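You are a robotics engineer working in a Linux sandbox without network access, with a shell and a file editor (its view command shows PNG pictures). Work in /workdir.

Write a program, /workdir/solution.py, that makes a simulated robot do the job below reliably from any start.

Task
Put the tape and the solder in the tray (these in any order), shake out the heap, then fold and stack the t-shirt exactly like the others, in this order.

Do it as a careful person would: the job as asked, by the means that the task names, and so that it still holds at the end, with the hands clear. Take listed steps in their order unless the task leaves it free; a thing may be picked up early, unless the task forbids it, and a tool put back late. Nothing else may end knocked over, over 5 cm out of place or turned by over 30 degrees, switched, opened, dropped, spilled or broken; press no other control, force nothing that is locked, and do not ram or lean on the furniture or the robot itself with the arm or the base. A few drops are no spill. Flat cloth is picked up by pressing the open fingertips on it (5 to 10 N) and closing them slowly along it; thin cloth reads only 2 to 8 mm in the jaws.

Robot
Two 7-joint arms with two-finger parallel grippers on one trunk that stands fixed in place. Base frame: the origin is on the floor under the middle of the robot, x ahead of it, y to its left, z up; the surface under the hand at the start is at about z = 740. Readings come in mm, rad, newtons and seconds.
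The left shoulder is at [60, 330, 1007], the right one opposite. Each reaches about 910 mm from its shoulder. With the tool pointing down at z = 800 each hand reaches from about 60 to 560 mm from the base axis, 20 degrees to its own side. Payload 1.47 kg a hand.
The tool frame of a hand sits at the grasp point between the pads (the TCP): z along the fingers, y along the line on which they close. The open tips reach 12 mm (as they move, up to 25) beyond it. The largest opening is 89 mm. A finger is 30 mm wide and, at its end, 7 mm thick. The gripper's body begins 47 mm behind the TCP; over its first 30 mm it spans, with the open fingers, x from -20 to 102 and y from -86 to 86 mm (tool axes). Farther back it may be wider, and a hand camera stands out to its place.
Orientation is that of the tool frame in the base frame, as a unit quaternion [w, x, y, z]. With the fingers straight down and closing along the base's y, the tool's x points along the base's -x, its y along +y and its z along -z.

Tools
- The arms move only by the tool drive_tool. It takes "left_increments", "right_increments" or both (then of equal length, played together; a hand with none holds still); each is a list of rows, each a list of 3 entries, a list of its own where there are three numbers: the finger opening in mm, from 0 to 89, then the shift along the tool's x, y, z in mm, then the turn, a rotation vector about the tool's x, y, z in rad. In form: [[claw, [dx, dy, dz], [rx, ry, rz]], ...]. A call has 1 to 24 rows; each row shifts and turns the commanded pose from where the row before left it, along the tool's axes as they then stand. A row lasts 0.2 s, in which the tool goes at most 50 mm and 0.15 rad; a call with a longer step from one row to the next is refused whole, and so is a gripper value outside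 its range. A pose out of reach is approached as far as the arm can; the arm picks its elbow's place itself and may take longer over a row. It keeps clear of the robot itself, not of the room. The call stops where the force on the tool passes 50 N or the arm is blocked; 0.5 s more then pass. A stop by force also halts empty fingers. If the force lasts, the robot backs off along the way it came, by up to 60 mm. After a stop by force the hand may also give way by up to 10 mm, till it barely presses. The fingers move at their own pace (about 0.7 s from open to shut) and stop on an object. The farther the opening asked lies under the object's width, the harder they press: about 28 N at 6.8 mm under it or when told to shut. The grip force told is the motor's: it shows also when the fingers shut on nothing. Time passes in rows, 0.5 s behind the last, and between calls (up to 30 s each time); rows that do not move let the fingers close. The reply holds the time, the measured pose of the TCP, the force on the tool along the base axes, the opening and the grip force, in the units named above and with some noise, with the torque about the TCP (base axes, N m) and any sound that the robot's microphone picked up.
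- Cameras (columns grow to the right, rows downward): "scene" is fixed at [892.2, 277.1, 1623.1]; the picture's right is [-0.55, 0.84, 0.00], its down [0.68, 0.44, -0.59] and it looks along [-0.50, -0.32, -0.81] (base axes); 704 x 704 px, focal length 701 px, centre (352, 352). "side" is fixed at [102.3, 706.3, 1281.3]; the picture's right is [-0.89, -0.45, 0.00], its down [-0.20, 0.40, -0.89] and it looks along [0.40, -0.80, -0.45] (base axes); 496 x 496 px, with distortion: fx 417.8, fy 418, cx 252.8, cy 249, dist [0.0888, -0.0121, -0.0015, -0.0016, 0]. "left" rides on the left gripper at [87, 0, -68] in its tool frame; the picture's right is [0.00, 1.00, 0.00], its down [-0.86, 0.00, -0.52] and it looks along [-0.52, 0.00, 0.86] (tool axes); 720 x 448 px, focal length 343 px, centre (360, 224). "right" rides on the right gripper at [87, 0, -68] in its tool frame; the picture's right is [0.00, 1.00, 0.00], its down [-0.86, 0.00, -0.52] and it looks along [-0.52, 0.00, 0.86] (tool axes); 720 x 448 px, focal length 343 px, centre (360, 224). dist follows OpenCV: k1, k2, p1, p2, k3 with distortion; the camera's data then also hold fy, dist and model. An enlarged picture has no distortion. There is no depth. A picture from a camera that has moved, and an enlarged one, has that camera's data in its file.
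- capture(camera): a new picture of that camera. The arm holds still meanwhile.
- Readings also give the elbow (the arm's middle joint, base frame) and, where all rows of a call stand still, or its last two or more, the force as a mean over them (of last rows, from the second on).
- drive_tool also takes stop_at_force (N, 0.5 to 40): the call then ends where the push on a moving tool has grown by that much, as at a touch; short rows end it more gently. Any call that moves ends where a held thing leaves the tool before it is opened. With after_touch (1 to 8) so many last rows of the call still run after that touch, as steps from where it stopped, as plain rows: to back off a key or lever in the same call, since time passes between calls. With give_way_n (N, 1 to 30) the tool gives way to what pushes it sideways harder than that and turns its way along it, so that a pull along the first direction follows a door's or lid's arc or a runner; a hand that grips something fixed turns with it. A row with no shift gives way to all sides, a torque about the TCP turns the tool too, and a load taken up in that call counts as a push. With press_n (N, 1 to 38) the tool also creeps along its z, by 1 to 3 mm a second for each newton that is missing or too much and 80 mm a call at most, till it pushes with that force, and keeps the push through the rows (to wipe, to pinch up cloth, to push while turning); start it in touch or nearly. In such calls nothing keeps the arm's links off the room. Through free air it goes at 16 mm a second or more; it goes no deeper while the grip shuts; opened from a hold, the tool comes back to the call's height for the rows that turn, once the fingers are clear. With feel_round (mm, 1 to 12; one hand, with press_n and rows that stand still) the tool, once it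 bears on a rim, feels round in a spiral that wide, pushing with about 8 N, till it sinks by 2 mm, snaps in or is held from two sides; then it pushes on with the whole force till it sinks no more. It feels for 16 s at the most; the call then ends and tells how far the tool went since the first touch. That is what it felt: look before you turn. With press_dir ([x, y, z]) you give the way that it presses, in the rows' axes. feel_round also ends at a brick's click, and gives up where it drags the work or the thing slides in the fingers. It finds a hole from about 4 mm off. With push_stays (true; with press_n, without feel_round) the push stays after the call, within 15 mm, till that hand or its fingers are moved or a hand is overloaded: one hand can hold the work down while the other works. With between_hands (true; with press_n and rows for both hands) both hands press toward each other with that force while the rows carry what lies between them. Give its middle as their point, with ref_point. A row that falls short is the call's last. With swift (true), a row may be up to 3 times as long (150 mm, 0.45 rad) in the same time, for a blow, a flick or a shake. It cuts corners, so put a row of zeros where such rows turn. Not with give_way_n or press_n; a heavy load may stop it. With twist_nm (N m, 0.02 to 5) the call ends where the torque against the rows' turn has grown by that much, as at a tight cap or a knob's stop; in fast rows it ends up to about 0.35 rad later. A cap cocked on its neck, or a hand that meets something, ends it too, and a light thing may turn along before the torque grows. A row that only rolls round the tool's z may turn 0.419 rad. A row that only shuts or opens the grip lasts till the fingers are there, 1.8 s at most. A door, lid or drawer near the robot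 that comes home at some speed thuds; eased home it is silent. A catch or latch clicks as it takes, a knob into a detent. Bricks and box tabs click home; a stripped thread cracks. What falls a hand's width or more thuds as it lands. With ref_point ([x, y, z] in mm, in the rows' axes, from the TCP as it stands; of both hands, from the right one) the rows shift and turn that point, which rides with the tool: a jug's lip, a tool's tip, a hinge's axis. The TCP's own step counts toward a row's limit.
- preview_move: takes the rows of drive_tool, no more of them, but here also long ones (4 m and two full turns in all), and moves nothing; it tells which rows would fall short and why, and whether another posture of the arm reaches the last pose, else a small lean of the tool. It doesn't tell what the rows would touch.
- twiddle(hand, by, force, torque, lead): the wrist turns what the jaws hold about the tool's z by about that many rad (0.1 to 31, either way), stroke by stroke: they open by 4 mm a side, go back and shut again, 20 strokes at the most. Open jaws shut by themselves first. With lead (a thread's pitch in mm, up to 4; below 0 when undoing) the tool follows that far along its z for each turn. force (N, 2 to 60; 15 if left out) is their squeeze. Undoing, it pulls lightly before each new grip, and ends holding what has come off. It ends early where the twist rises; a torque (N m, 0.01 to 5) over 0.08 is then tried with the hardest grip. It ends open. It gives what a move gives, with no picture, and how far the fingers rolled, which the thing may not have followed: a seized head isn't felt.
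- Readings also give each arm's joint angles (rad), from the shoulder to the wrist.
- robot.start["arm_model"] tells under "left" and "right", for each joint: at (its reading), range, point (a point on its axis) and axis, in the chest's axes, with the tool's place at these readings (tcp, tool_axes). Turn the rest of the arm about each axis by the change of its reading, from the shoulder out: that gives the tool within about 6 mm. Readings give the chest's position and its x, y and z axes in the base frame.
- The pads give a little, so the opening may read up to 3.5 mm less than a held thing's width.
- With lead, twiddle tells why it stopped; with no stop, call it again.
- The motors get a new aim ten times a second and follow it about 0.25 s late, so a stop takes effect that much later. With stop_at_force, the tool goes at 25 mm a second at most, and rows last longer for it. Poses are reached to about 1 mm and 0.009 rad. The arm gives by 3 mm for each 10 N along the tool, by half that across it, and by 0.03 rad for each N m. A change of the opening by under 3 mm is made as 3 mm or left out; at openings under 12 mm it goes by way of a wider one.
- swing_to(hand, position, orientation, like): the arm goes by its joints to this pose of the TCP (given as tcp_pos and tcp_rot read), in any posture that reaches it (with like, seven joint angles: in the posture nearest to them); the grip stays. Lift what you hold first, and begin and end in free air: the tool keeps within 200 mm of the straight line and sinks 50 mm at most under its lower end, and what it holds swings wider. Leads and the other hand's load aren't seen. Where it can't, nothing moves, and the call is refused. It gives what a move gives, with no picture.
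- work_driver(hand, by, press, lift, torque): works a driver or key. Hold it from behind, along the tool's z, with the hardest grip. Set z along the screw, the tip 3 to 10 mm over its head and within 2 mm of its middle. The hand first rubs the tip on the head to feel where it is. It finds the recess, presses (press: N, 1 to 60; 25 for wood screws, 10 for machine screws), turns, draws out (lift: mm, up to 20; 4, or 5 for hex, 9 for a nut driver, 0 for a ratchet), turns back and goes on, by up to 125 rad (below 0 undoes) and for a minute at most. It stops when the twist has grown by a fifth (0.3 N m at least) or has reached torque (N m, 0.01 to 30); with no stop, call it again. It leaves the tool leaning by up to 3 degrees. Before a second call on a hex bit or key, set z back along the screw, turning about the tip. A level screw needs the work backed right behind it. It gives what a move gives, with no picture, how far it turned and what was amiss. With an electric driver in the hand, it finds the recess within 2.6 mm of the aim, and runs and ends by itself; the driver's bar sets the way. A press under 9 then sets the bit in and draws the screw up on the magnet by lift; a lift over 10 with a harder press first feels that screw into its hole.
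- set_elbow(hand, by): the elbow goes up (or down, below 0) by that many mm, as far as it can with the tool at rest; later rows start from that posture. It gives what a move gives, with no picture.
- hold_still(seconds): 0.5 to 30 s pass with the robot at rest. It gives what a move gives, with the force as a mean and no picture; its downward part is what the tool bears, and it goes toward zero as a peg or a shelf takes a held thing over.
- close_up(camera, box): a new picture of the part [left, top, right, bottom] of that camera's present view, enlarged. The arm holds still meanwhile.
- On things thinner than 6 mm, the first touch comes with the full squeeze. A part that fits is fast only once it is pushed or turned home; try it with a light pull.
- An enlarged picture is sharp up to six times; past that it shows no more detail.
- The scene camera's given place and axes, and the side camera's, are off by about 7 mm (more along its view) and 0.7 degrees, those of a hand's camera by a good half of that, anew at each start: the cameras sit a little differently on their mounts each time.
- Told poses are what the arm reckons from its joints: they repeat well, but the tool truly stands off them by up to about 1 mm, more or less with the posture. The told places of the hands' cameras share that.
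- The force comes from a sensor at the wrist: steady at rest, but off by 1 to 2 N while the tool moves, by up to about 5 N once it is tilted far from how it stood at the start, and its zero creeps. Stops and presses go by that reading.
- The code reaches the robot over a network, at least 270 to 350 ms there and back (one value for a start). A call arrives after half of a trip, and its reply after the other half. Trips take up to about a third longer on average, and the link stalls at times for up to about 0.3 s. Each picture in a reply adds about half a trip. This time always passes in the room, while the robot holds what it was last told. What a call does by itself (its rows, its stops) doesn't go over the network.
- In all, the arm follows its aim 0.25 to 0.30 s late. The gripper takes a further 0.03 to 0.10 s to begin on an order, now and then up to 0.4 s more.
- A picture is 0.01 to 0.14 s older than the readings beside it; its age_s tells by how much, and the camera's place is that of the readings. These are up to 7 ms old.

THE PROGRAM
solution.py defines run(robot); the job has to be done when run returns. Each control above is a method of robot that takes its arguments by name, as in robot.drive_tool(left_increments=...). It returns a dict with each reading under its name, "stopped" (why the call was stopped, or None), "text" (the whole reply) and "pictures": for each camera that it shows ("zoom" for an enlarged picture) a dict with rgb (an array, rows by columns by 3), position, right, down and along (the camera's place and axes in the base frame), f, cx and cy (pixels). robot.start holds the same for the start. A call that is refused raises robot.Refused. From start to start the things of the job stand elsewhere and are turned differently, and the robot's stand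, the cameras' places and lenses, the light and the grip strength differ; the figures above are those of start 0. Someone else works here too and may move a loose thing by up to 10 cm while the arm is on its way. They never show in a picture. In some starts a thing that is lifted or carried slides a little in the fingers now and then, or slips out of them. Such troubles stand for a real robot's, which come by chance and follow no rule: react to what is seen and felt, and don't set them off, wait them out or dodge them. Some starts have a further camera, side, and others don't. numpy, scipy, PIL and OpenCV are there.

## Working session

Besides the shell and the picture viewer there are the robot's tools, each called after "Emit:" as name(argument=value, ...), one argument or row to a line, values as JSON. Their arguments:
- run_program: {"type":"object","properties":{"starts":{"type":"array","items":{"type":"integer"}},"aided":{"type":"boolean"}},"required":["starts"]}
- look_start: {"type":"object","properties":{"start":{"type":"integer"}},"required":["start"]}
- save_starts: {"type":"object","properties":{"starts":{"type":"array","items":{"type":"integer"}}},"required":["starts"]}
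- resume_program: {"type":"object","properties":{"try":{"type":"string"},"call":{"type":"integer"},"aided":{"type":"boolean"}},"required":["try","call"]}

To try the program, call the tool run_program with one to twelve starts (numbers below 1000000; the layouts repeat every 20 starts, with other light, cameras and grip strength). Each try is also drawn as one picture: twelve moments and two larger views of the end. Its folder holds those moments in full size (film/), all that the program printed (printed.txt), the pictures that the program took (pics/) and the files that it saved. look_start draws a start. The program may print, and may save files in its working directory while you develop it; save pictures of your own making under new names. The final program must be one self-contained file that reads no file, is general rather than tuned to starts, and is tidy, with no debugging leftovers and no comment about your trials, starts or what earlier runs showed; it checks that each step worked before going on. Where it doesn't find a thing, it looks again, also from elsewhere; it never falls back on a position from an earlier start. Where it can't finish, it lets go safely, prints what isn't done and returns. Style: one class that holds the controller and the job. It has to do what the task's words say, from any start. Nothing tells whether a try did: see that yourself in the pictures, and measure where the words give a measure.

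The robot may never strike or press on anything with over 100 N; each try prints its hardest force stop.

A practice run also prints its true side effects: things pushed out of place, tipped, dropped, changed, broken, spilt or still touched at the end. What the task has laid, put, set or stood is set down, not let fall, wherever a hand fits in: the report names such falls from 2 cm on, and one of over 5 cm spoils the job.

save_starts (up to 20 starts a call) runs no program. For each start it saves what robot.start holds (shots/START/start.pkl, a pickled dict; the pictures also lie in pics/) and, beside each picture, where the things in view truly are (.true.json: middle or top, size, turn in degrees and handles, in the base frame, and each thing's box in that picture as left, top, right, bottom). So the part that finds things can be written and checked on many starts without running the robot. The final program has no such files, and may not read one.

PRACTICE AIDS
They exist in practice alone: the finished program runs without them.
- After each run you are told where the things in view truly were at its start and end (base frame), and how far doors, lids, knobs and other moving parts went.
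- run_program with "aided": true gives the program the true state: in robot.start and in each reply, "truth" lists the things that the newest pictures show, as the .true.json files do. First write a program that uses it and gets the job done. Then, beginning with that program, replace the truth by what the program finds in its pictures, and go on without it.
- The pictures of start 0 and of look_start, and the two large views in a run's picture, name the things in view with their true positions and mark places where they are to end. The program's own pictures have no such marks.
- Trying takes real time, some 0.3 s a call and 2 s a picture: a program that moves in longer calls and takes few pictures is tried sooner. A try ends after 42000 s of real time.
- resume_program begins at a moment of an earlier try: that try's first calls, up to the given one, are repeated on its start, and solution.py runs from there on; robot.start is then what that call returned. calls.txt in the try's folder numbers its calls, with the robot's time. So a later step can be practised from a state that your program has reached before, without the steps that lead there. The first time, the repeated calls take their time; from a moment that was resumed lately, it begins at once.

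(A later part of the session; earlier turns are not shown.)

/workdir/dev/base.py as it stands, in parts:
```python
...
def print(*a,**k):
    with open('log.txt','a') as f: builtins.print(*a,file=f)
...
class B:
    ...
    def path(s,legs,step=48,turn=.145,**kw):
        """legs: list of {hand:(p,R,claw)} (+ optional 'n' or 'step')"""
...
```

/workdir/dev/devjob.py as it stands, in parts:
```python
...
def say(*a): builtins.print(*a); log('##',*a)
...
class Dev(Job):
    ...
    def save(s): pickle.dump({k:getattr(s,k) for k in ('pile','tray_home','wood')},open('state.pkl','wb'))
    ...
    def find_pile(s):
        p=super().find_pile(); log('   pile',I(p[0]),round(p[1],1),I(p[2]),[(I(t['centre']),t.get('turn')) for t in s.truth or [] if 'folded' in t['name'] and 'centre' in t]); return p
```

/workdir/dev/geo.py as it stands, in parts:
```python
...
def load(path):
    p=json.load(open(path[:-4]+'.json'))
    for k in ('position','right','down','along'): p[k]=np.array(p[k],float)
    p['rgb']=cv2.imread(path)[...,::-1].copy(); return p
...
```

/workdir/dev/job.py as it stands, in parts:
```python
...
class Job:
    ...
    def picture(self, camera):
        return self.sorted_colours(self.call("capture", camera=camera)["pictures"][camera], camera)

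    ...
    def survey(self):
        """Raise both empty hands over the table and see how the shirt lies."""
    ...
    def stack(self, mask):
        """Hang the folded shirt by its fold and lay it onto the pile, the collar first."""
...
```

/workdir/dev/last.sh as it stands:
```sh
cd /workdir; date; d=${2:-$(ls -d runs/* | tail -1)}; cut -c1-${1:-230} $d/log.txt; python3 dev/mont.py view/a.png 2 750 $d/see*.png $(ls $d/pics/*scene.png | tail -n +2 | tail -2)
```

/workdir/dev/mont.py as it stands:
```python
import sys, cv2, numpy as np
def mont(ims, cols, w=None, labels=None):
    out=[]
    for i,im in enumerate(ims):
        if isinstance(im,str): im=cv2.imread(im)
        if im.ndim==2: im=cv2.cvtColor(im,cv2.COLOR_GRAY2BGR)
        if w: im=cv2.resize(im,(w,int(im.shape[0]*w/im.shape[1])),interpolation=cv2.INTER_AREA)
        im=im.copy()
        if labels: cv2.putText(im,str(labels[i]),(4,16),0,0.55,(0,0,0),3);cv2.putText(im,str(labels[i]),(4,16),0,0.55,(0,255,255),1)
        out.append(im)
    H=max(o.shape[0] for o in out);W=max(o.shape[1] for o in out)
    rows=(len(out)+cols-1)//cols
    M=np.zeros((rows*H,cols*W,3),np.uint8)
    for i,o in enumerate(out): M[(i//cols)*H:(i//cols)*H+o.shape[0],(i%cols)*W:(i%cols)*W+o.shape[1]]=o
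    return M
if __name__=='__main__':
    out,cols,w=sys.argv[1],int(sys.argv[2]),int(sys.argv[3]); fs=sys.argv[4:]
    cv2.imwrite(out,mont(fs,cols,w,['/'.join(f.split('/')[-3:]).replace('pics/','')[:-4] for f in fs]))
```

```bash
cd /workdir; sed -n 320,540p dev/job.py
```

```text
                point = middle + turned([63, 34], angle)
                return at(point, TABLE + 35 + lift), tool(angle - 90, 40)

            try:
                self.go({"left": hold(tray, along, 70) + (24,)}, {"left": hold(tray, along, 30) + (24,)})
                if not self.move("left", *hold(tray, along), step=10, stop_at_force=6):
                    raise Trouble("the fingers met something")
                self.move("left", opening=0)
                if self.width("left") < 1:
                    raise Trouble("the grip is empty")
                bend = (tray + goal) / 2 + [0, 50 * (norm(tray - goal) > 300)]
                self.go({"left": hold(bend, (along + goal_along) / 2) + (0,)}, {"left": hold(goal, goal_along) + (0,)},
                        step=30)
            except Trouble as trouble:
                print(f"tray: {trouble}")
            self.move("left", opening=20)
            self.move("left", self.pos("left") - self.axes("left")[:, 2] * 110)
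        raise Trouble("the tray could not be moved")

    # ---------------------------------------------------------------- the shape of the shirt

    def shirt_mask(self, pictures):
        """The loose shirt on the plan, and how much of its print shows (mm2)."""
        votes = np.zeros(PLAN.shape[:2])
        letters = np.zeros(PLAN.shape[:2], bool)
        for picture in pictures:
            eye = np.array(picture["position"])
            weight = 1 / (1 + (norm(PLAN - eye[:2]) / (eye[2] - TABLE)) ** 2) ** 3
            cloth, table, tray, white = (self.plan(picture, layer, TABLE + 4)
                                         for layer in ("cloth", "table", "tray", "letters"))
            if self.pile is not None:
                shadow = self.pile_shadow(eye)
                cloth, white, table = cloth * ~shadow, white * ~shadow, table + 0.01 * shadow
            votes += weight * (cloth - table - tray)
            letters |= white > 0.5
        unknown = (abs(votes) < 1e-5) & (PLAN[..., 0] > NEAR_EDGE) & (PLAN[..., 1] < 375)
        gap, nearest = ndimage.distance_transform_edt(unknown, return_indices=True)
        mask = ndimage.binary_opening((votes[tuple(nearest)] > 0) & (gap * CELL < 25), iterations=2)
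        for blob in self.blobs(ndimage.binary_closing(mask, iterations=2), 1):
            blob = ndimage.binary_fill_holes(blob)
            return blob, (letters & ndimage.binary_erosion(blob, iterations=5)).sum() * CELL ** 2
        raise Trouble("the shirt was not found")

    def pile_shadow(self, eye):
        """The part of the plan that the pile covers, seen from a camera."""
        centre, angle, size = self.pile
        corners = centre + turned(np.array([[1, 1], [1, -1], [-1, -1], [-1, 1]]) * (size / 2 + 12), angle)
        corners = np.vstack([corners, eye[:2] + (corners - eye[:2]) * (eye[2] - TABLE) / (eye[2] - TABLE - 45)])
        hull = cv2.convexHull(np.round((corners - ORIGIN) / CELL)[:, ::-1].astype(np.int32))
        return cv2.fillConvexPoly(np.zeros(PLAN.shape[:2], np.uint8), hull, 1) > 0

    @staticmethod
    def placed(points, shape):
        """Where points of the pattern lie for a shape: x, y, heading, and a crease's heading and distance."""
        points = np.asarray(points, float) - [0, 350]
        beyond = np.maximum(points @ unit(shape[3]) - shape[4], 0)
        return turned(points - 2 * beyond[..., None] * unit(shape[3]), shape[2]) + shape[:2]

    def layers(self, shape, corner, cell, size):
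        """How many plies (0 to 2) of a shape lie over each cell of a raster."""
        half = np.array(list(PATTERN.values()), float)
        ring = np.vstack([half, half[::-1] * [-1, 1], half[:1]])
        beyond = (ring - [0, 350]) @ unit(shape[3]) - shape[4]
        plies = np.zeros(size, np.uint8)
        for side in (beyond, -beyond):
            part = []
            for k in range(len(ring) - 1):
                if side[k] > 0:
                    part.append(ring[k])
                if side[k] * side[k + 1] < 0:
                    part.append(ring[k] + (ring[k + 1] - ring[k]) * side[k] / (side[k] - side[k + 1]))
            if part:
                pixels = np.round((self.placed(part, shape) - corner)[:, ::-1] / cell * 16).astype(np.int32)
                plies += cv2.fillPoly(np.zeros(size, np.uint8), [pixels], 1, shift=4)
        return plies

    def fit_shape(self, mask):
        """The pattern, creased once at the most, that best matches a mask, and how well (0 to 1)."""
        coarse = mask[::3, ::3]
        cell = 3 * CELL
        seen = (PLAN[::3, ::3, 0] > NEAR_EDGE) | coarse

        def rings(image):
            centre = np.array(ndimage.center_of_mass(image))
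            polar = cv2.warpPolar(image.astype(np.float32), (28, 72), tuple(centre[::-1]), 560 / cell,
                                  cv2.INTER_LINEAR + cv2.WARP_FILL_OUTLIERS)
            return centre * cell, polar * np.sqrt(np.arange(28) + 0.5)

        def misfit(shape):
            model = (self.layers(shape, ORIGIN, cell, coarse.shape) > 0) & seen
            return 1 - (model & coarse).sum() / (model | coarse).sum()

        middle, target = rings(coarse)
        guesses = []
        for crease in [(0, 600)] + [(angle, far) for angle in np.arange(0.1, 360, 10) for far in range(10, 330, 28)]:
            centre, polar = rings(self.layers(np.array([0, 0, 0, *crease]), np.full(2, -600), cell, (200, 200)) > 0)
            match = np.fft.irfft((np.fft.rfft(polar, axis=0) * np.fft.rfft(target, axis=0).conj()).sum(1))
            angle = 5 * np.argmax(match)
            place = ORIGIN + middle - turned(centre - 600, angle)
            guesses.append(((polar ** 2).sum() - 2 * match.max(), np.array([*place, angle, *crease])))
        flat = guesses[0][1]
        guesses = [flat] + [shape for _, shape in sorted(guesses, key=lambda guess: guess[0])[:12]]
        fits = [optimize.minimize(misfit, shape, method="Nelder-Mead", options={
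            "initial_simplex": shape + np.vstack([np.zeros(5), np.diag([15, 15, 4, 6, 20])]), "maxfev": 220})
            for shape in guesses]
        best = min(fits[1:], key=lambda fit: fit.fun)
        best = fits[0] if fits[0].fun < best.fun + 0.015 else best
        return best.x, 1 - best.fun

    def tip_near(self, mask, point, outward, radius=70):
        """The corner of a mask near a point that juts out most in a direction, and the heading into the cloth."""
        edge = self.outline(mask)
        edge = edge[norm(edge - point) < max(radius, norm(edge - point).min() + 20)]
        tip = edge[np.argmax(edge @ unit(outward))]
        cloth = PLAN[mask]
        return tip, heading(cloth[norm(cloth - tip) < 45].mean(0) - tip)

    def corner(self, mask, shape, name, side):
        """A corner of the pattern as it really lies: its tip, the heading into it, and its distance from the fit."""
        spot = np.array(PATTERN[name]) * [side, 1]
        inward = np.array({"hem": (-1, 1), "cuff": (-1.3, -0.5), "shoulder": (-0.4, -1)}[name]) * [side, 1]
        point, inner = self.placed([spot, spot + inward * 50], shape)
        tip, into = self.tip_near(mask, point, heading(point - inner))
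        return tip, into, norm(tip - point)

    def survey(self):
        """Raise both empty hands over the table and see how the shirt lies."""
        views = {"left": ([440, 150, 1290], -10, 38), "right": ([440, -210, 1290], 0, 38)}
        self.go({hand: (point, tool(*lean), 0) for hand, (point, *lean) in views.items()}, step=90, swift=True)
        for hand in HANDS:
            if np.any(abs(np.array(self.now[hand + "_joint angles"])[[0, 4, 5, 6]] - [0, 0, 1.3, 0]) > 1):
                self.swing(hand, *views[hand])
        return self.shirt_mask([self.picture(hand) for hand in HANDS])

    def find_pile(self):
        """Measure the pile with the right hand's camera: middle, heading of the collar, length and width."""
        around = np.array([530, -670]) if self.pile is None else self.pile[0]
        for offset in ([-100, 50, 1200], [0, 90, 1280], [-140, 150, 1280]):
            self.move("right", at(around, 0) + offset, tool(-10, 32), 0)
            picture = self.picture("right")
            mask = self.plan(picture, "cloth", PILE_TOP - 3) > 0.5
            for blob in self.blobs(ndimage.binary_opening(mask, iterations=3), 3):
                centre, size, angle = cv2.minAreaRect(self.outline(blob).astype(np.float32))
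                if (260 < min(size) < 350 and 340 < max(size) < 440 and blob.sum() * CELL ** 2 > 0.8 * np.prod(size)
                        and norm(centre - around) < 220):
                    self.pile = (np.array(centre), wrap(angle, 90), np.array([max(size), min(size)]))
                    return self.pile
        raise Trouble("the pile was not found")

    # ---------------------------------------------------------------- handling cloth

    def pinch_lean(self, hand, point, along):
        """Azimuth and tilt that reach a point on the table with the fingers closing most nearly across a heading."""
        bearing = self.bearing(hand, point)
        least = 0 if SIDE[hand] * point[1] > -60 or point[0] > 520 else 30 if SIDE[hand] * point[1] > -200 else 35
        options = [(bearing + turn, tilt) for tilt in range(least, 60, 5) for turn in range(-150, 151, 5)
                   if abs(turn) <= (45 if least else 90 if tilt else 150)
                   and self.stretch(hand, *self.touching(point, bearing + turn, tilt, 40)[:2]) < 634]
        if not options:
            raise Trouble(f"the {hand} hand cannot reach the cloth")
        return min(options, key=lambda lean: abs(wrap(lean[0] - along, 180)) + 0.05 * abs(wrap(lean[0] - along))
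                   + lean[1] + 0.02 * abs(lean[0] - bearing))

    @staticmethod
    def touching(point, azimuth, tilt, opening, lift=0.0):
        """The pose in which the fingertips stand on a point of the table, or some way above it."""
        length, (cosine, sine) = tip_length(opening), unit(tilt)
        back = (length + 0.4 * max(lift - 30, 0)) * sine - 10 * min(1, tilt / 15)
        return at(point - unit(azimuth) * back, TABLE + lift + length * cosine + 15 * sine), tool(azimuth, tilt), opening

    def pinch(self, grips, opening=50, lift=0.0, drift=None, before=(), over=110):
        """Pinch up the cloth at {hand: (point, heading of the fingers' broad side)}.

        A hand with a drift moves that way as it shuts, so that its finger on that side leaves the cloth where it is."""
        leans = {hand: self.pinch_lean(hand, *grip) for hand, grip in grips.items()}

        def leg(width, above):
            return {hand: self.touching(grips[hand][0] + (drift or {}).get(hand, 0) * (opening - width) / 2,
                                        *leans[hand], width, lift + above) for hand in grips}

        self.go(*before, dict(leg(opening, over), step=90), dict(leg(opening, 12), step=40), leg(opening, 0),
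                leg(opening / 2, 0), leg(0, 0), swift=True)
        self.check_hold(*grips)

    def check_hold(self, *hands):
        for hand in hands:
            if self.width(hand) < 1:
                raise Trouble(f"the {hand} hand holds no cloth")

    def let_go(self, *hands, sweep=None):
        """Open and rise; a sweep of the opening fingers wipes the pinched ridge flat."""
        ends = {hand: self.pos(hand) + at((sweep or {}).get(hand, (0, 0)), 4) for hand in hands}
        self.go({hand: (self.pos(hand) + [0, 0, 4], None, 30) for hand in hands},
                {hand: (ends[hand] + [0, 0, 4], None, 30) for hand in hands} | {"step": 20},
                {hand: (ends[hand] + [0, 0, 50] - self.axes(hand)[:, 2] * 50, None, 40) for hand in hands})

    def both(self, left, right, least=0, **extra):
        return dict(left=(left, self.easy("left", left, least), None),
                    right=(right, self.easy("right", right, least), None), **extra)

    @staticmethod
    def shakes(points, count):
        """Legs that jerk the hands down from their points and up again."""
        return [dict({hand: (np.asarray(point) - [0, 0, drop], None, None) for hand, point in points.items()}, step=140)
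                for drop in (110, 0) * count]

    def tauten(self, most):
        """Draw the hands apart until the cloth between them is taut; gives their distance."""
        left, right = self.pos("left"), self.pos("right")
        apart = (left - right) / norm(left - right) * most / 2
        self.go({"left": (left + apart, None, None), "right": (right - apart, None, None)}, step=6, stop_at_force=2.5)
        self.check_hold(*HANDS)
        return norm(self.pos("left") - self.pos("right"))

    def between(self, start, end, count, least=0):
        """Legs that take both hands from one pair of points to another."""
        start, end = np.array(start, float), np.array(end, float)
        return [self.both(*(start + (end - start) * part), least) for part in np.arange(1, count + 1) / count]

    # ---------------------------------------------------------------- shaking out
```

```bash
cd /workdir; ls runs | tail -5; tail -45 runs/027_start6/calls.txt | cut -c1-150; cut -c1-220 runs/027_start6/log.txt
```

```text
023_start6
024_start6
025_start6
026_start6
027_start6
85 195.3 s capture
86 195.9 s capture
87 201.2 s drive_tool
88 205.8 s drive_tool
89 208.4 s drive_tool
90 210.9 s drive_tool
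91 214.0 s drive_tool
92 214.3 s capture
93 214.9 s capture
94 219.4 s drive_tool
95 225.5 s drive_tool
96 226.9 s set_elbow
97 229.7 s drive_tool
98 231.6 s drive_tool
99 234.8 s drive_tool
100 236.5 s swing_to
101 236.9 s capture
102 237.4 s capture
103 241.2 s drive_tool
104 246.5 s drive_tool
105 248.3 s drive_tool
106 250.2 s drive_tool
107 250.5 s capture
108 251.0 s capture
109 251.9 s capture
110 254.8 s drive_tool
111 255.1 s capture
112 258.0 s drive_tool
113 259.9 s drive_tool
114 263.2 s drive_tool
115 264.5 s drive_tool
116 266.9 s drive_tool
117 267.3 s capture
118 270.2 s drive_tool
119 272.2 s drive_tool
120 273.5 s drive_tool
121 274.8 s drive_tool
122 277.3 s drive_tool
123 277.6 s capture
124 281.2 s drive_tool
125 283.2 s drive_tool
126 284.2 s drive_tool
127 285.7 s drive_tool
128 289.0 s drive_tool
129 289.3 s capture
1 capture {'camera': 'left'} +1
     {'top_z': 769.0, 'own_corners': [[901, 34, 751], [903, -282, 754], [377, -401, 746], [383, -29, 762]], 'lies_open': 0.74, 'neck': [274, -65, 702]}
2 capture {'camera': 'right'} +1
   mask 1 area 257388 letters 20.0
   pinch {'left': ([398, -400], -89, [-90, 35])} (40,)
3 pinch/pinch 14 r18(+16) c219.4  l[399,-396,770] w4.4 F[1,0,3] q[0.9,1.2,0.4,1.1,0.1,0.4,-0.7] 
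   pinch {'right': ([890, -266], 1, [-1, 35])} (40,)
4 pinch/pinch 19 r84(+66) c225.5  l[393,-225,825] w4.4 F[0,0,0] q[0.3,0.7,0.7,2.0,0.2,0.0,-1.0] | r[888,-245,771] w3.6 F[-1,0,3] q[0.3,1.3,-0.4,0.8,0.5,0.5,-0.0] 
5 run/fold_side 0 r103(+19) c226.9  r[888,-245,771] w3.6 F[0,0,3] q[0.2,1.3,-0.2,0.8,0.2,0.4,0.1] ['right hand out of reach, approached as far as the arm can: row 1']
6 fold_side/turn_over 9 r138(+35) c229.7  l[395,-50,776] w4.4 F[0,-2,4] q[0.6,0.4,0.3,2.1,-0.2,0.6,-0.6] | r[879,-112,775] w3.6 F[0,-1,1] q[0.4,1.3,-0.3,0.9,0.2,0.2,0.2] 
7 fold_side/let_go 4 r159(+21) c231.6  l[394,-49,876] w40.0 F[0,0,0] q[0.5,0.2,0.3,2.0,-0.1,0.9,-0.6] | r[844,-106,863] w39.6 F[0,0,0] q[0.5,1.0,-0.3,1.3,0.2,0.2,0.2] 
8 run/survey 7 r162(+3) c234.8  l[442,149,1289] w0.0 F[0,0,-1] q[0.2,-0.5,0.2,1.9,-0.0,1.2,0.3] | r[441,-210,1291] w0.0 F[0,0,0] q[1.1,-0.6,-0.3,1.9,-0.7,1.4,0.7] 
9 survey/swing 0 r164(+1) c236.5  r[440,-210,1290] w0.0 F[0,0,0] q[0.5,-0.6,-0.0,1.9,-0.3,1.2,0.5] 
10 capture {'camera': 'left'} +1
     {'top_z': 782.0, 'own_corners': [[901, 34, 751], [897, -120, 760], [381, -44, 772], [376, -10, 756]], 'lies_open': 0.54, 'neck': [271, -62, 703]}
11 capture {'camera': 'right'} +1
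   mask 2 area 184080 letters 0.0
   pinch {'left': ([878, 84], 1, [3, 50]), 'right': ([896, -164], 1, [1, 45])} (44,)
12 pinch/pinch 13 r177(+12) c241.2  l[869,60,772] w5.6 F[0,1,4] q[0.3,1.4,0.1,0.7,-1.1,0.4,1.2] | r[889,-143,772] w4.8 F[0,-1,4] q[0.3,1.3,-0.2,0.8,-0.2,0.2,0.5] 
13 fold_hem/turn_over 18 r242(+65) c246.5  l[367,58,795] w5.6 F[0,0,0] q[0.4,0.1,0.4,2.6,-0.4,0.4,1.1] | r[384,-153,794] w4.8 F[1,0,0] q[0.7,-0.0,-0.2,2.7,-0.3,0.3,0.8] 
14 fold_hem/let_go 4 r262(+20) c248.3  l[358,58,899] w39.6 F[0,0,0] q[0.4,-0.2,0.4,2.5,-0.1,0.7,0.8] | r[374,-153,897] w39.6 F[0,0,0] q[0.7,-0.4,-0.2,2.7,-0.3,0.7,0.7] 
15 run/survey 5 r268(+6) c250.2  l[441,150,1290] w0.0 F[1,0,-1] q[0.3,-0.5,0.1,1.9,-0.1,1.2,0.3] | r[442,-211,1290] w0.0 F[1,0,-1] q[0.7,-0.6,-0.1,1.9,-0.4,1.3,0.5] 
16 capture {'camera': 'left'} +1
     {'top_z': 806.0, 'own_corners': [[377, 23, 792], [327, -105, 785], [359, -40, 762], [362, -12, 754]], 'lies_open': 0.27, 'neck': [273, -64, 693]}
17 capture {'camera': 'right'} +1
   mask 3 area 88412 letters 0.0
18 capture {'camera': 'scene'} +1
19 find_pile/find_pile 9 r273(+2) c254.8  r[435,-621,1201] w0.0 F[1,0,0] q[0.6,-0.8,-0.9,1.9,-0.5,1.2,-0.1] 
20 capture {'camera': 'right'} +1
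   pile [535, -670] 13.4 [352, 277] [([537, -670, 769], None)]
21 run/fetch_pile 9 r276(+2) c258.0  r[534,-673,809] w88.8 F[0,0,0] q[1.7,-0.9,-2.1,1.7,-0.9,1.1,-0.3] 
22 run/fetch_pile 4 r278(+2) c259.9 stopped in row 4 (right hand): the force on the tool changed by as much as was a r[536,-671,791] w88.8 F[0,0,0] q[1.7,-1.0,-2.1,1.7,-0.9,1.1,-0.3] 
23 run/fetch_pile 12 r283(+6) c263.2  r[480,-391,787] w89.6 F[2,-4,9] q[1.7,-0.7,-1.8,2.3,-0.9,0.8,0.4] 
24 run/fetch_pile 2 r285(+2) c264.5  r[479,-391,844] w88.8 F[0,0,0] q[1.5,-0.6,-1.6,2.3,-0.8,0.9,0.3] 
25 find_pile/find_pile 8 r287(+2) c266.9  r[382,-341,1201] w0.0 F[0,0,0] q[0.8,-1.0,-0.3,2.2,-0.6,1.4,0.7] 
26 capture {'camera': 'right'} +1
   pile [486, -434] 9.0 [352, 278] []
27 run/fetch_pile 9 r290(+2) c270.2  r[486,-436,810] w88.8 F[0,0,0] q[1.6,-0.7,-1.8,2.3,-0.9,0.9,0.2] 
28 run/fetch_pile 4 r292(+2) c272.2 stopped in row 4 (right hand): the force on the tool changed by as much as was a r[487,-435,790] w88.8 F[0,0,1] q[1.6,-0.7,-1.8,2.3,-1.0,0.9,0.3] 
29 run/fetch_pile 2 r294(+2) c273.5  r[481,-392,788] w89.2 F[1,-5,6] q[1.7,-0.7,-1.8,2.3,-1.0,0.9,0.4] 
30 run/fetch_pile 2 r296(+2) c274.8  r[479,-391,845] w88.8 F[0,0,0] q[1.5,-0.6,-1.6,2.3,-0.8,1.0,0.3] 
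31 find_pile/find_pile 8 r298(+2) c277.3  r[379,-340,1200] w0.0 F[0,0,0] q[0.8,-1.0,-0.3,2.2,-0.7,1.5,0.7] 
32 capture {'camera': 'right'} +1
   pile [483, -412] 8.8 [353, 277] [([485, -412, 769], None)]
33 run/fetch_pile 9 r301(+3) c281.2  r[483,-411,809] w88.8 F[0,0,0] q[1.6,-0.7,-1.8,2.3,-0.9,0.9,0.3] 
34 run/fetch_pile 4 r303(+2) c283.2 stopped in row 4 (right hand): the force on the tool changed by as much as was a r[483,-413,791] w88.8 F[0,0,1] q[1.6,-0.7,-1.8,2.3,-1.0,0.9,0.3] 
35 run/fetch_pile 1 r305(+2) c284.2  r[481,-390,790] w88.8 F[1,-1,2] q[1.7,-0.7,-1.8,2.3,-1.0,0.9,0.4] 
36 run/fetch_pile 2 r307(+2) c285.7  r[480,-390,848] w88.8 F[0,0,0] q[1.5,-0.6,-1.6,2.3,-0.8,1.0,0.3] 
37 find_pile/find_pile 8 r310(+2) c289.0  r[381,-339,1199] w0.0 F[0,0,0] q[0.9,-1.0,-0.3,2.2,-0.7,1.5,0.7] 
38 capture {'camera': 'right'} +1
   pile [483, -401] 7.5 [352, 277] [([485, -401, 769], None)]
```

```bash
cd /workdir; cat > solution.py <<'E'
import sys; sys.path.insert(0,'/workdir/dev')
from devjob import *
def run(robot):
    j=Dev(robot,'027_start6')
    try:
        m,L=j.survey()
        j.stack(m)
        j.picture('scene')
        j.survey(); j.find_pile(); j.save()
    except Trouble as t:
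        say('TROUBLE',t); j.picture('scene')
E
python3 -c "
import pickle;print(pickle.load(open('runs/027_start6/state.pkl','rb')))"; cat dev/show.py; ls runs/027_start6 runs/027_start6/pics
```

```text
{'pile': (array([ 483.02233887, -400.93557739]), 7.450248718261719, array([352.21661377, 277.1022644 ])), 'tray_home': (array([417.98587036, 143.78352356]), 112.83365440368652), 'wood': {'right': array([ 0.18358612, -0.33898115,  4.961219  ], dtype=float32), 'left': array([ 0.17610407, -0.31060028,  5.1309013 ], dtype=float32), 'scene': array([ 0.17374396, -0.31869793,  4.9574122 ], dtype=float32)}}
import sys,glob,time
sys.path.insert(0,'/workdir/dev')
from geo import load
from mont import mont
import job as J
from job import *
class Fake:
    start={}
def rgbplan(j,pics,z=744):
    acc=0;W=0
    for p in pics:
        eye=np.array(p['position']); w=1/(1+(norm(PLAN-eye[:2])/(eye[2]-TABLE))**2)**8
        q=dict(p,ok=cv2.erode((p['cloth']|p['table']|p['tray']|p['letters']|p['tape']).astype(np.uint8),np.ones((1,1)))+1e-4)
        w=w*j.plan(q,'ok',z)**3; acc=acc+j.plan(p,'rgb',z)*w[...,None]; W=W+w
    return (acc/(W[...,None]+1e-30)).astype(np.uint8)[...,::-1].copy()
def px(P): return np.round((np.asarray(P)-ORIGIN)/CELL).astype(np.int32)[...,::-1]
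def draw(j,im,mask=None,shape=None,pts=()):
    im=im.copy()
    if mask is not None: im[mask&~ndimage.binary_erosion(mask)]=(255,255,255)
    if shape is not None:
        half=np.array(list(PATTERN.values()),float); ring=np.vstack([half,half[::-1]*[-1,1],half[:1]])
        d=np.vstack([np.linspace(a,b,30) for a,b in zip(ring,ring[1:])])
        cv2.polylines(im,[np.ascontiguousarray(px(j.placed(d,shape)))],True,(255,255,0),1)
    for p in pts: cv2.circle(im,tuple(int(v) for v in px(p[:2])),4,(0,255,0),1)
    return np.ascontiguousarray(im[::-1,::-1])
if __name__=='__main__':
    ims=[];labs=[]
    for d in sys.argv[2:]:
        j=Job(Fake()); j.pile=(np.array([530,-700.]),0,np.array([420,350.]))
        pics=[j.sorted_colours(load(sorted(glob.glob(f'{d}/pics/*_{c}.png'))[-1]),c) for c in HANDS]
        t=time.time(); m,L=j.shirt_mask(pics); s,q=j.fit_shape(m)
        print(d,np.round(s),round(q,3),L,m.sum()*4,round(time.time()-t,1))
        ims.append(draw(j,rgbplan(j,pics),m,s)[40:,:540]); labs.append(d.split('/')[-1]+' %.2f'%q)
    cv2.imwrite(sys.argv[1],mont(ims,3,None,labs))
runs/027_start6:
calls.txt
film
film.png
log.txt
pics
printed.txt
see01.png
see02.png
see03.png
solution.py
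state.pkl

runs/027_start6/pics:
124_left.json
124_left.png
125_right.json
125_right.png
135_left.json
135_left.png
136_right.json
136_right.png
142_left.json
142_left.png
143_right.json
143_right.png
144_scene.json
144_scene.png
146_right.json
146_right.png
153_right.json
153_right.png
159_right.json
159_right.png
166_right.json
166_right.png
```

Emit:
resume_program(
  try="027_start6",
  call=128,
  aided=true,
)

```text
start 6: the program ran to its end; ended at 327 s after 20 calls; force stops 0; side effects: shirt pile was pushed out of place; odds tray was pushed out of place; picture: runs/028_start6/film.png
truly, at the start (base frame, mm): tape middle [348.0, -52.0, 749.0], turned -59.0 degrees; tray top [418.0, 139.0, 744.0], turned -67.0 degrees; solder middle [367.0, -414.0, 752.0], turned 96.0 degrees; red t-shirt middle [646.0, -219.0, 779.0], its own corners (two of the hem, then the upper outer ends) [[518.0, -214.0, 742.0], [658.0, -184.0, 741.0], [543.0, -326.0, 742.0], [561.0, -151.0, 741.0]], the middle of its top edge [781.0, -251.0, 744.0], 13% lying open; tray middle [418.0, 139.0, 753.0], turned -67.0 degrees
truly, at the end (base frame, mm): tape middle [938.0, 262.0, 753.0], turned -79.0 degrees; tray top [937.0, 293.0, 744.0], turned -88.0 degrees; solder middle [945.0, 315.0, 756.0], turned 75.0 degrees; red t-shirt middle [453.0, -405.0, 793.0], its own corners (two of the hem, then the upper outer ends) [[552.0, -278.0, 782.0], [579.0, -488.0, 785.0], [550.0, -435.0, 785.0], [517.0, -362.0, 789.0]], the middle of its top edge [649.0, -378.0, 781.0], 31% lying open
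```

```bash
cd /workdir; bash dev/last.sh 230
```

```text
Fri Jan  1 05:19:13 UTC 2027
1 run/survey 2 r1(+1) c290.2  l[440,150,1290] w0.0 F[0,0,0] q[0.3,-0.5,0.1,1.9,-0.1,1.2,0.3] | r[440,-210,1291] w0.0 F[0,-1,0] q[1.0,-0.6,-0.3,1.9,-0.6,1.4,0.7] 
2 survey/swing 0 r4(+2) c292.7  r[440,-210,1291] w0.0 F[0,0,0] q[0.5,-0.6,-0.0,1.9,-0.3,1.2,0.5] 
3 capture {'camera': 'left'} +1
     {'top_z': 806.0, 'own_corners': [[377, 23, 792], [327, -105, 785], [359, -40, 762], [362, -12, 754]], 'lies_open': 0.27, 'neck': [273, -64, 693]}
4 capture {'camera': 'right'} +1
   mask 1 area 88488 letters 0.0
   pinch {'left': ([545, 73], 274, [-88, 0]), 'right': ([561, -173], 274, [-88, 0])} (60,)
5 pinch/pinch 11 r36(+31) c297.6  l[517,70,774] w9.6 F[2,1,9] q[0.5,0.5,-0.0,2.0,0.0,0.6,-1.0] | r[532,-174,772] w8.8 F[2,0,8] q[0.3,0.4,0.0,2.1,-0.0,0.6,1.9] 
6 run/stack 21 r127(+91) c303.5  l[655,-257,1179] w9.2 F[1,0,-1] q[0.8,0.7,-0.0,1.1,0.1,0.1,-0.7] | r[687,-495,1184] w8.0 F[0,0,-1] q[-0.1,0.4,-0.2,1.1,0.1,1.3,1.2] 
7 capture {'camera': 'scene'} +5
     {'top_z': 1202.0, 'own_corners': [[685, -267, 903], [689, -488, 882], [678, -419, 912], [651, -347, 959]], 'lies_open': 0.08, 'neck': [689, -360, 845]}
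8 run/stack 24 r235(+102) c310.6  l[330,-296,840] w8.8 F[0,0,0] q[1.2,0.9,-0.0,1.2,0.0,1.1,-0.3] | r[362,-542,839] w8.0 F[1,0,0] q[-0.3,-0.1,-0.3,2.6,-0.1,0.7,0.9] 
9 run/stack 1 r259(+24) c311.8  l[312,-300,824] w9.2 F[1,0,1] q[1.2,0.9,-0.0,1.1,0.0,1.1,-0.3] | r[344,-542,824] w8.0 F[1,0,1] q[-0.3,-0.1,-0.3,2.6,-0.1,0.6,0.9] 
10 stack/let_go 4 r287(+29) c314.3  l[312,-301,928] w40.0 F[0,0,0] q[1.2,0.8,0.0,0.9,-0.0,1.4,-0.3] | r[343,-542,927] w40.0 F[0,0,0] q[-0.3,-0.4,-0.3,2.5,-0.1,1.0,0.9] 
11 capture {'camera': 'scene'} +1
     {'top_z': 820.0, 'own_corners': [[552, -278, 782], [579, -488, 785], [550, -435, 785], [517, -362, 789]], 'lies_open': 0.31, 'neck': [649, -378, 781]}
12 run/survey 7 r292(+3) c318.0  l[439,148,1289] w0.0 F[0,0,-1] q[0.9,-0.5,-0.2,1.8,-0.4,1.2,0.5] | r[440,-210,1290] w0.0 F[0,0,0] q[0.2,-0.6,0.1,1.9,-0.1,1.2,0.4] 
13 capture {'camera': 'left'} +1
14 capture {'camera': 'right'} +1
   mask 2 area 1984 letters 0.0
15 find_pile/find_pile 4 r296(+2) c321.1  r[382,-352,1200] w0.0 F[0,0,0] q[0.1,-0.9,-0.1,2.3,-0.2,1.2,0.3] 
16 capture {'camera': 'right'} +1
17 find_pile/find_pile 3 r299(+2) c323.8  r[483,-312,1281] w0.0 F[0,0,0] q[0.1,-0.5,-0.0,1.8,-0.2,1.3,0.3] 
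18 capture {'camera': 'right'} +1
19 find_pile/find_pile 4 r302(+3) c326.8  r[344,-251,1279] w0.0 F[0,0,0] q[0.2,-0.8,0.2,2.0,-0.1,1.5,0.5] 
20 capture {'camera': 'right'} +1
   pile [480, -408] 8.7 [384, 321] []
```

View /workdir/view/a.png

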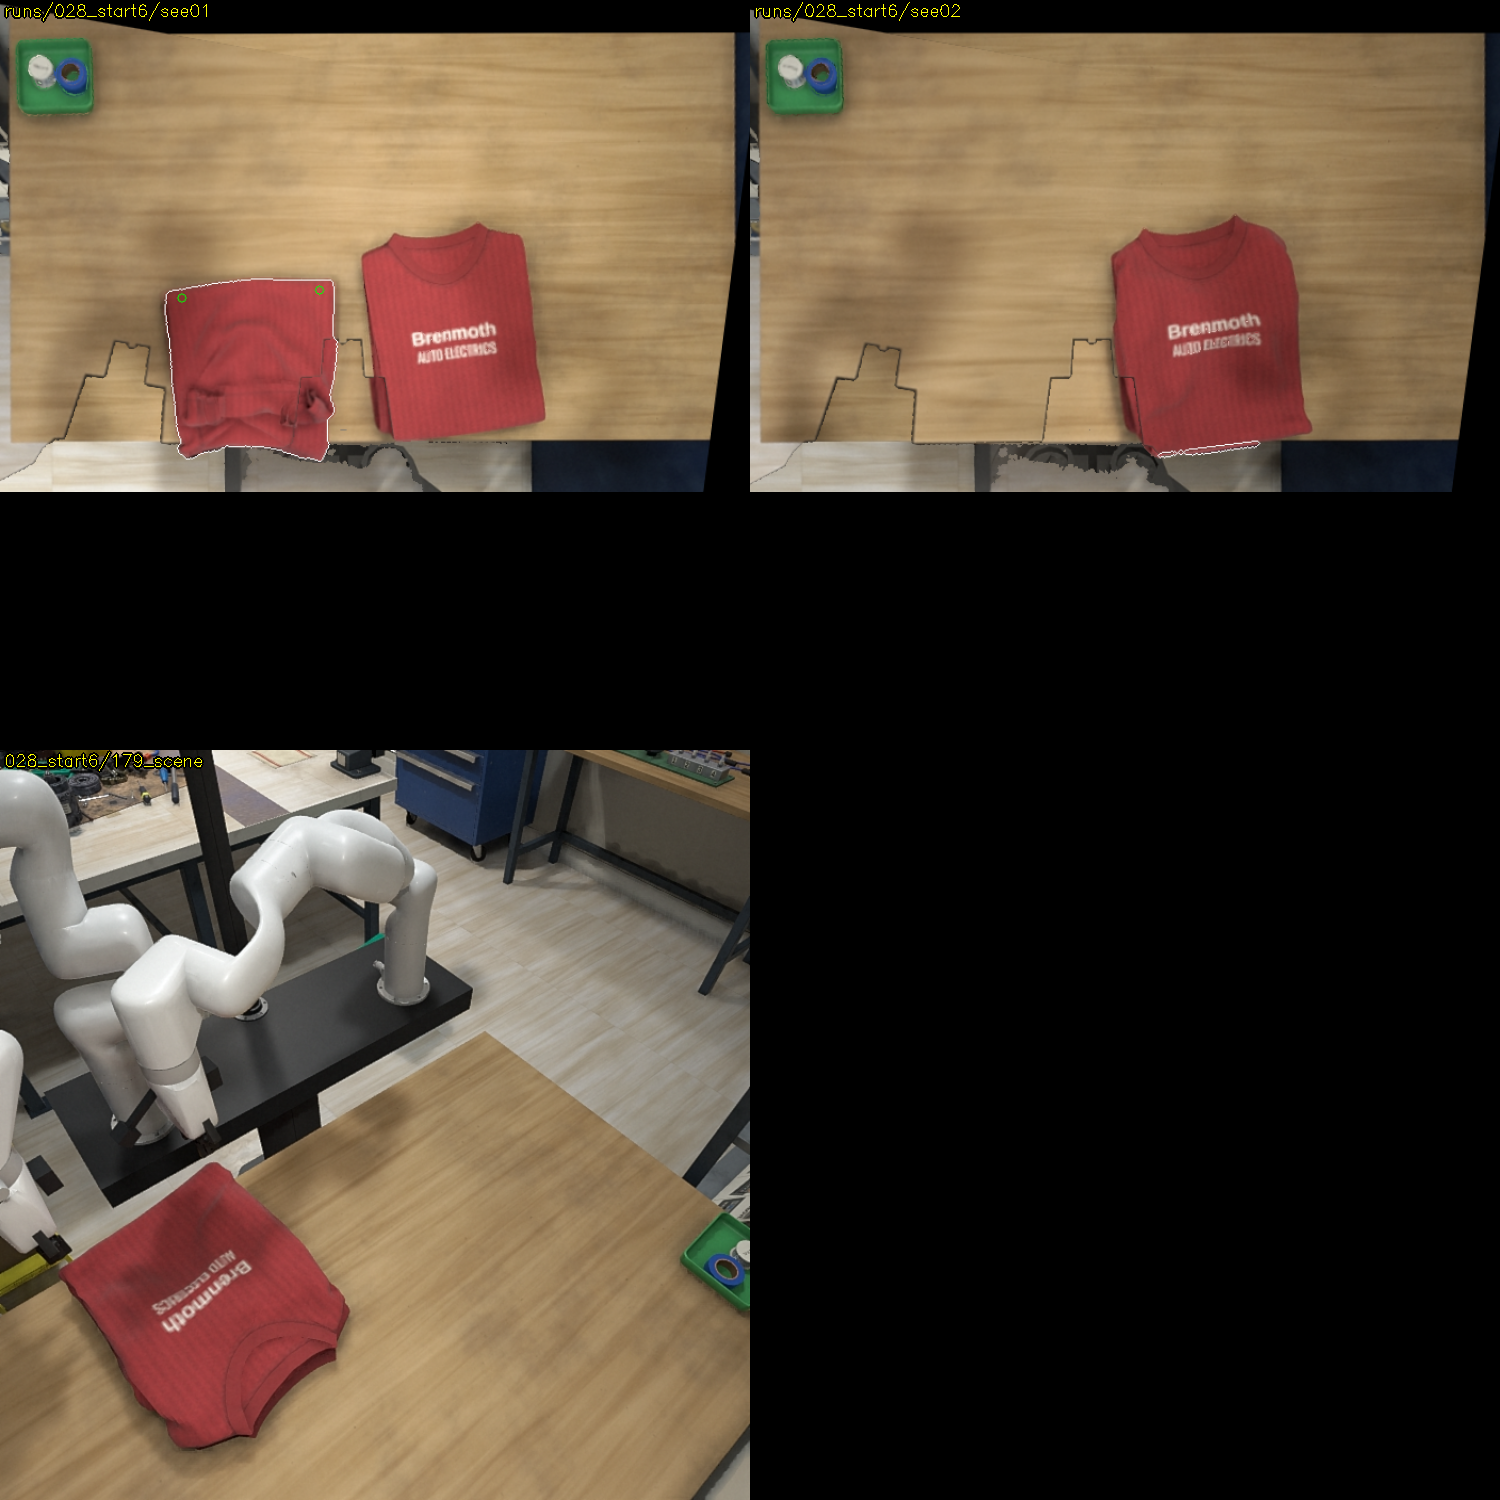

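```bash
cd /workdir; ls runs/028_start6/film runs/028_start6/pics; python3 dev/mont.py view/a.png 2 750 runs/028_start6/pics/*_scene.png $(ls runs/028_start6/pics/*_right.png | tail -3); cat dev/final_view.py
```

```text
runs/028_start6/film:
00_211s.png
01_225s.png
02_237s.png
03_237s.png
04_250s.png
05_264s.png
06_281s.png
07_298s.png
08_304s.png
09_304s.png
10_315s.png
11_327s.png

runs/028_start6/pics:
170_left.json
170_left.png
171_right.json
171_right.png
175_scene.json
175_scene.png
179_scene.json
179_scene.png
181_left.json
181_left.png
182_right.json
182_right.png
184_right.json
184_right.png
186_right.json
186_right.png
188_right.json
188_right.png
import sys,glob
from geo import *; from mont import mont
def mosaic(fs,s=1.6,z=744,**k):
    ims=[ortho(load(f),z,s=s,grid=False,**k).astype(float) for f in fs]
    w=[(cv2.erode((i.max(-1)>55).astype(np.uint8),np.ones((9,9)))>0)*1.+1e-3*(i.max(-1)>0)+1e-9 for i in ims]
    out=ims[0].copy(); best=w[0]
    for i,x in zip(ims[1:],w[1:]):
        red=(i[...,2]>1.7*i[...,1])&(x>.5); red0=(out[...,2]>1.7*out[...,1])&(best>.5)
        m=(x>best)|(red&~red0); out[m]=i[m]; best=np.maximum(best,x)
    return out.astype(np.uint8)
if __name__=='__main__':
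    ims=[];labs=[]
    for d in sys.argv[2:]:
        fs=[sorted(glob.glob(f'{d}/pics/*_{c}.png'))[-1] for c in ('left','right')]
        ims.append(mosaic(fs,x0=200,x1=1000,y0=-650,y1=400,s=1.7)); labs.append(d.split('/')[-1])
    cv2.imwrite(sys.argv[1],mont(ims,3,None,labs))
```

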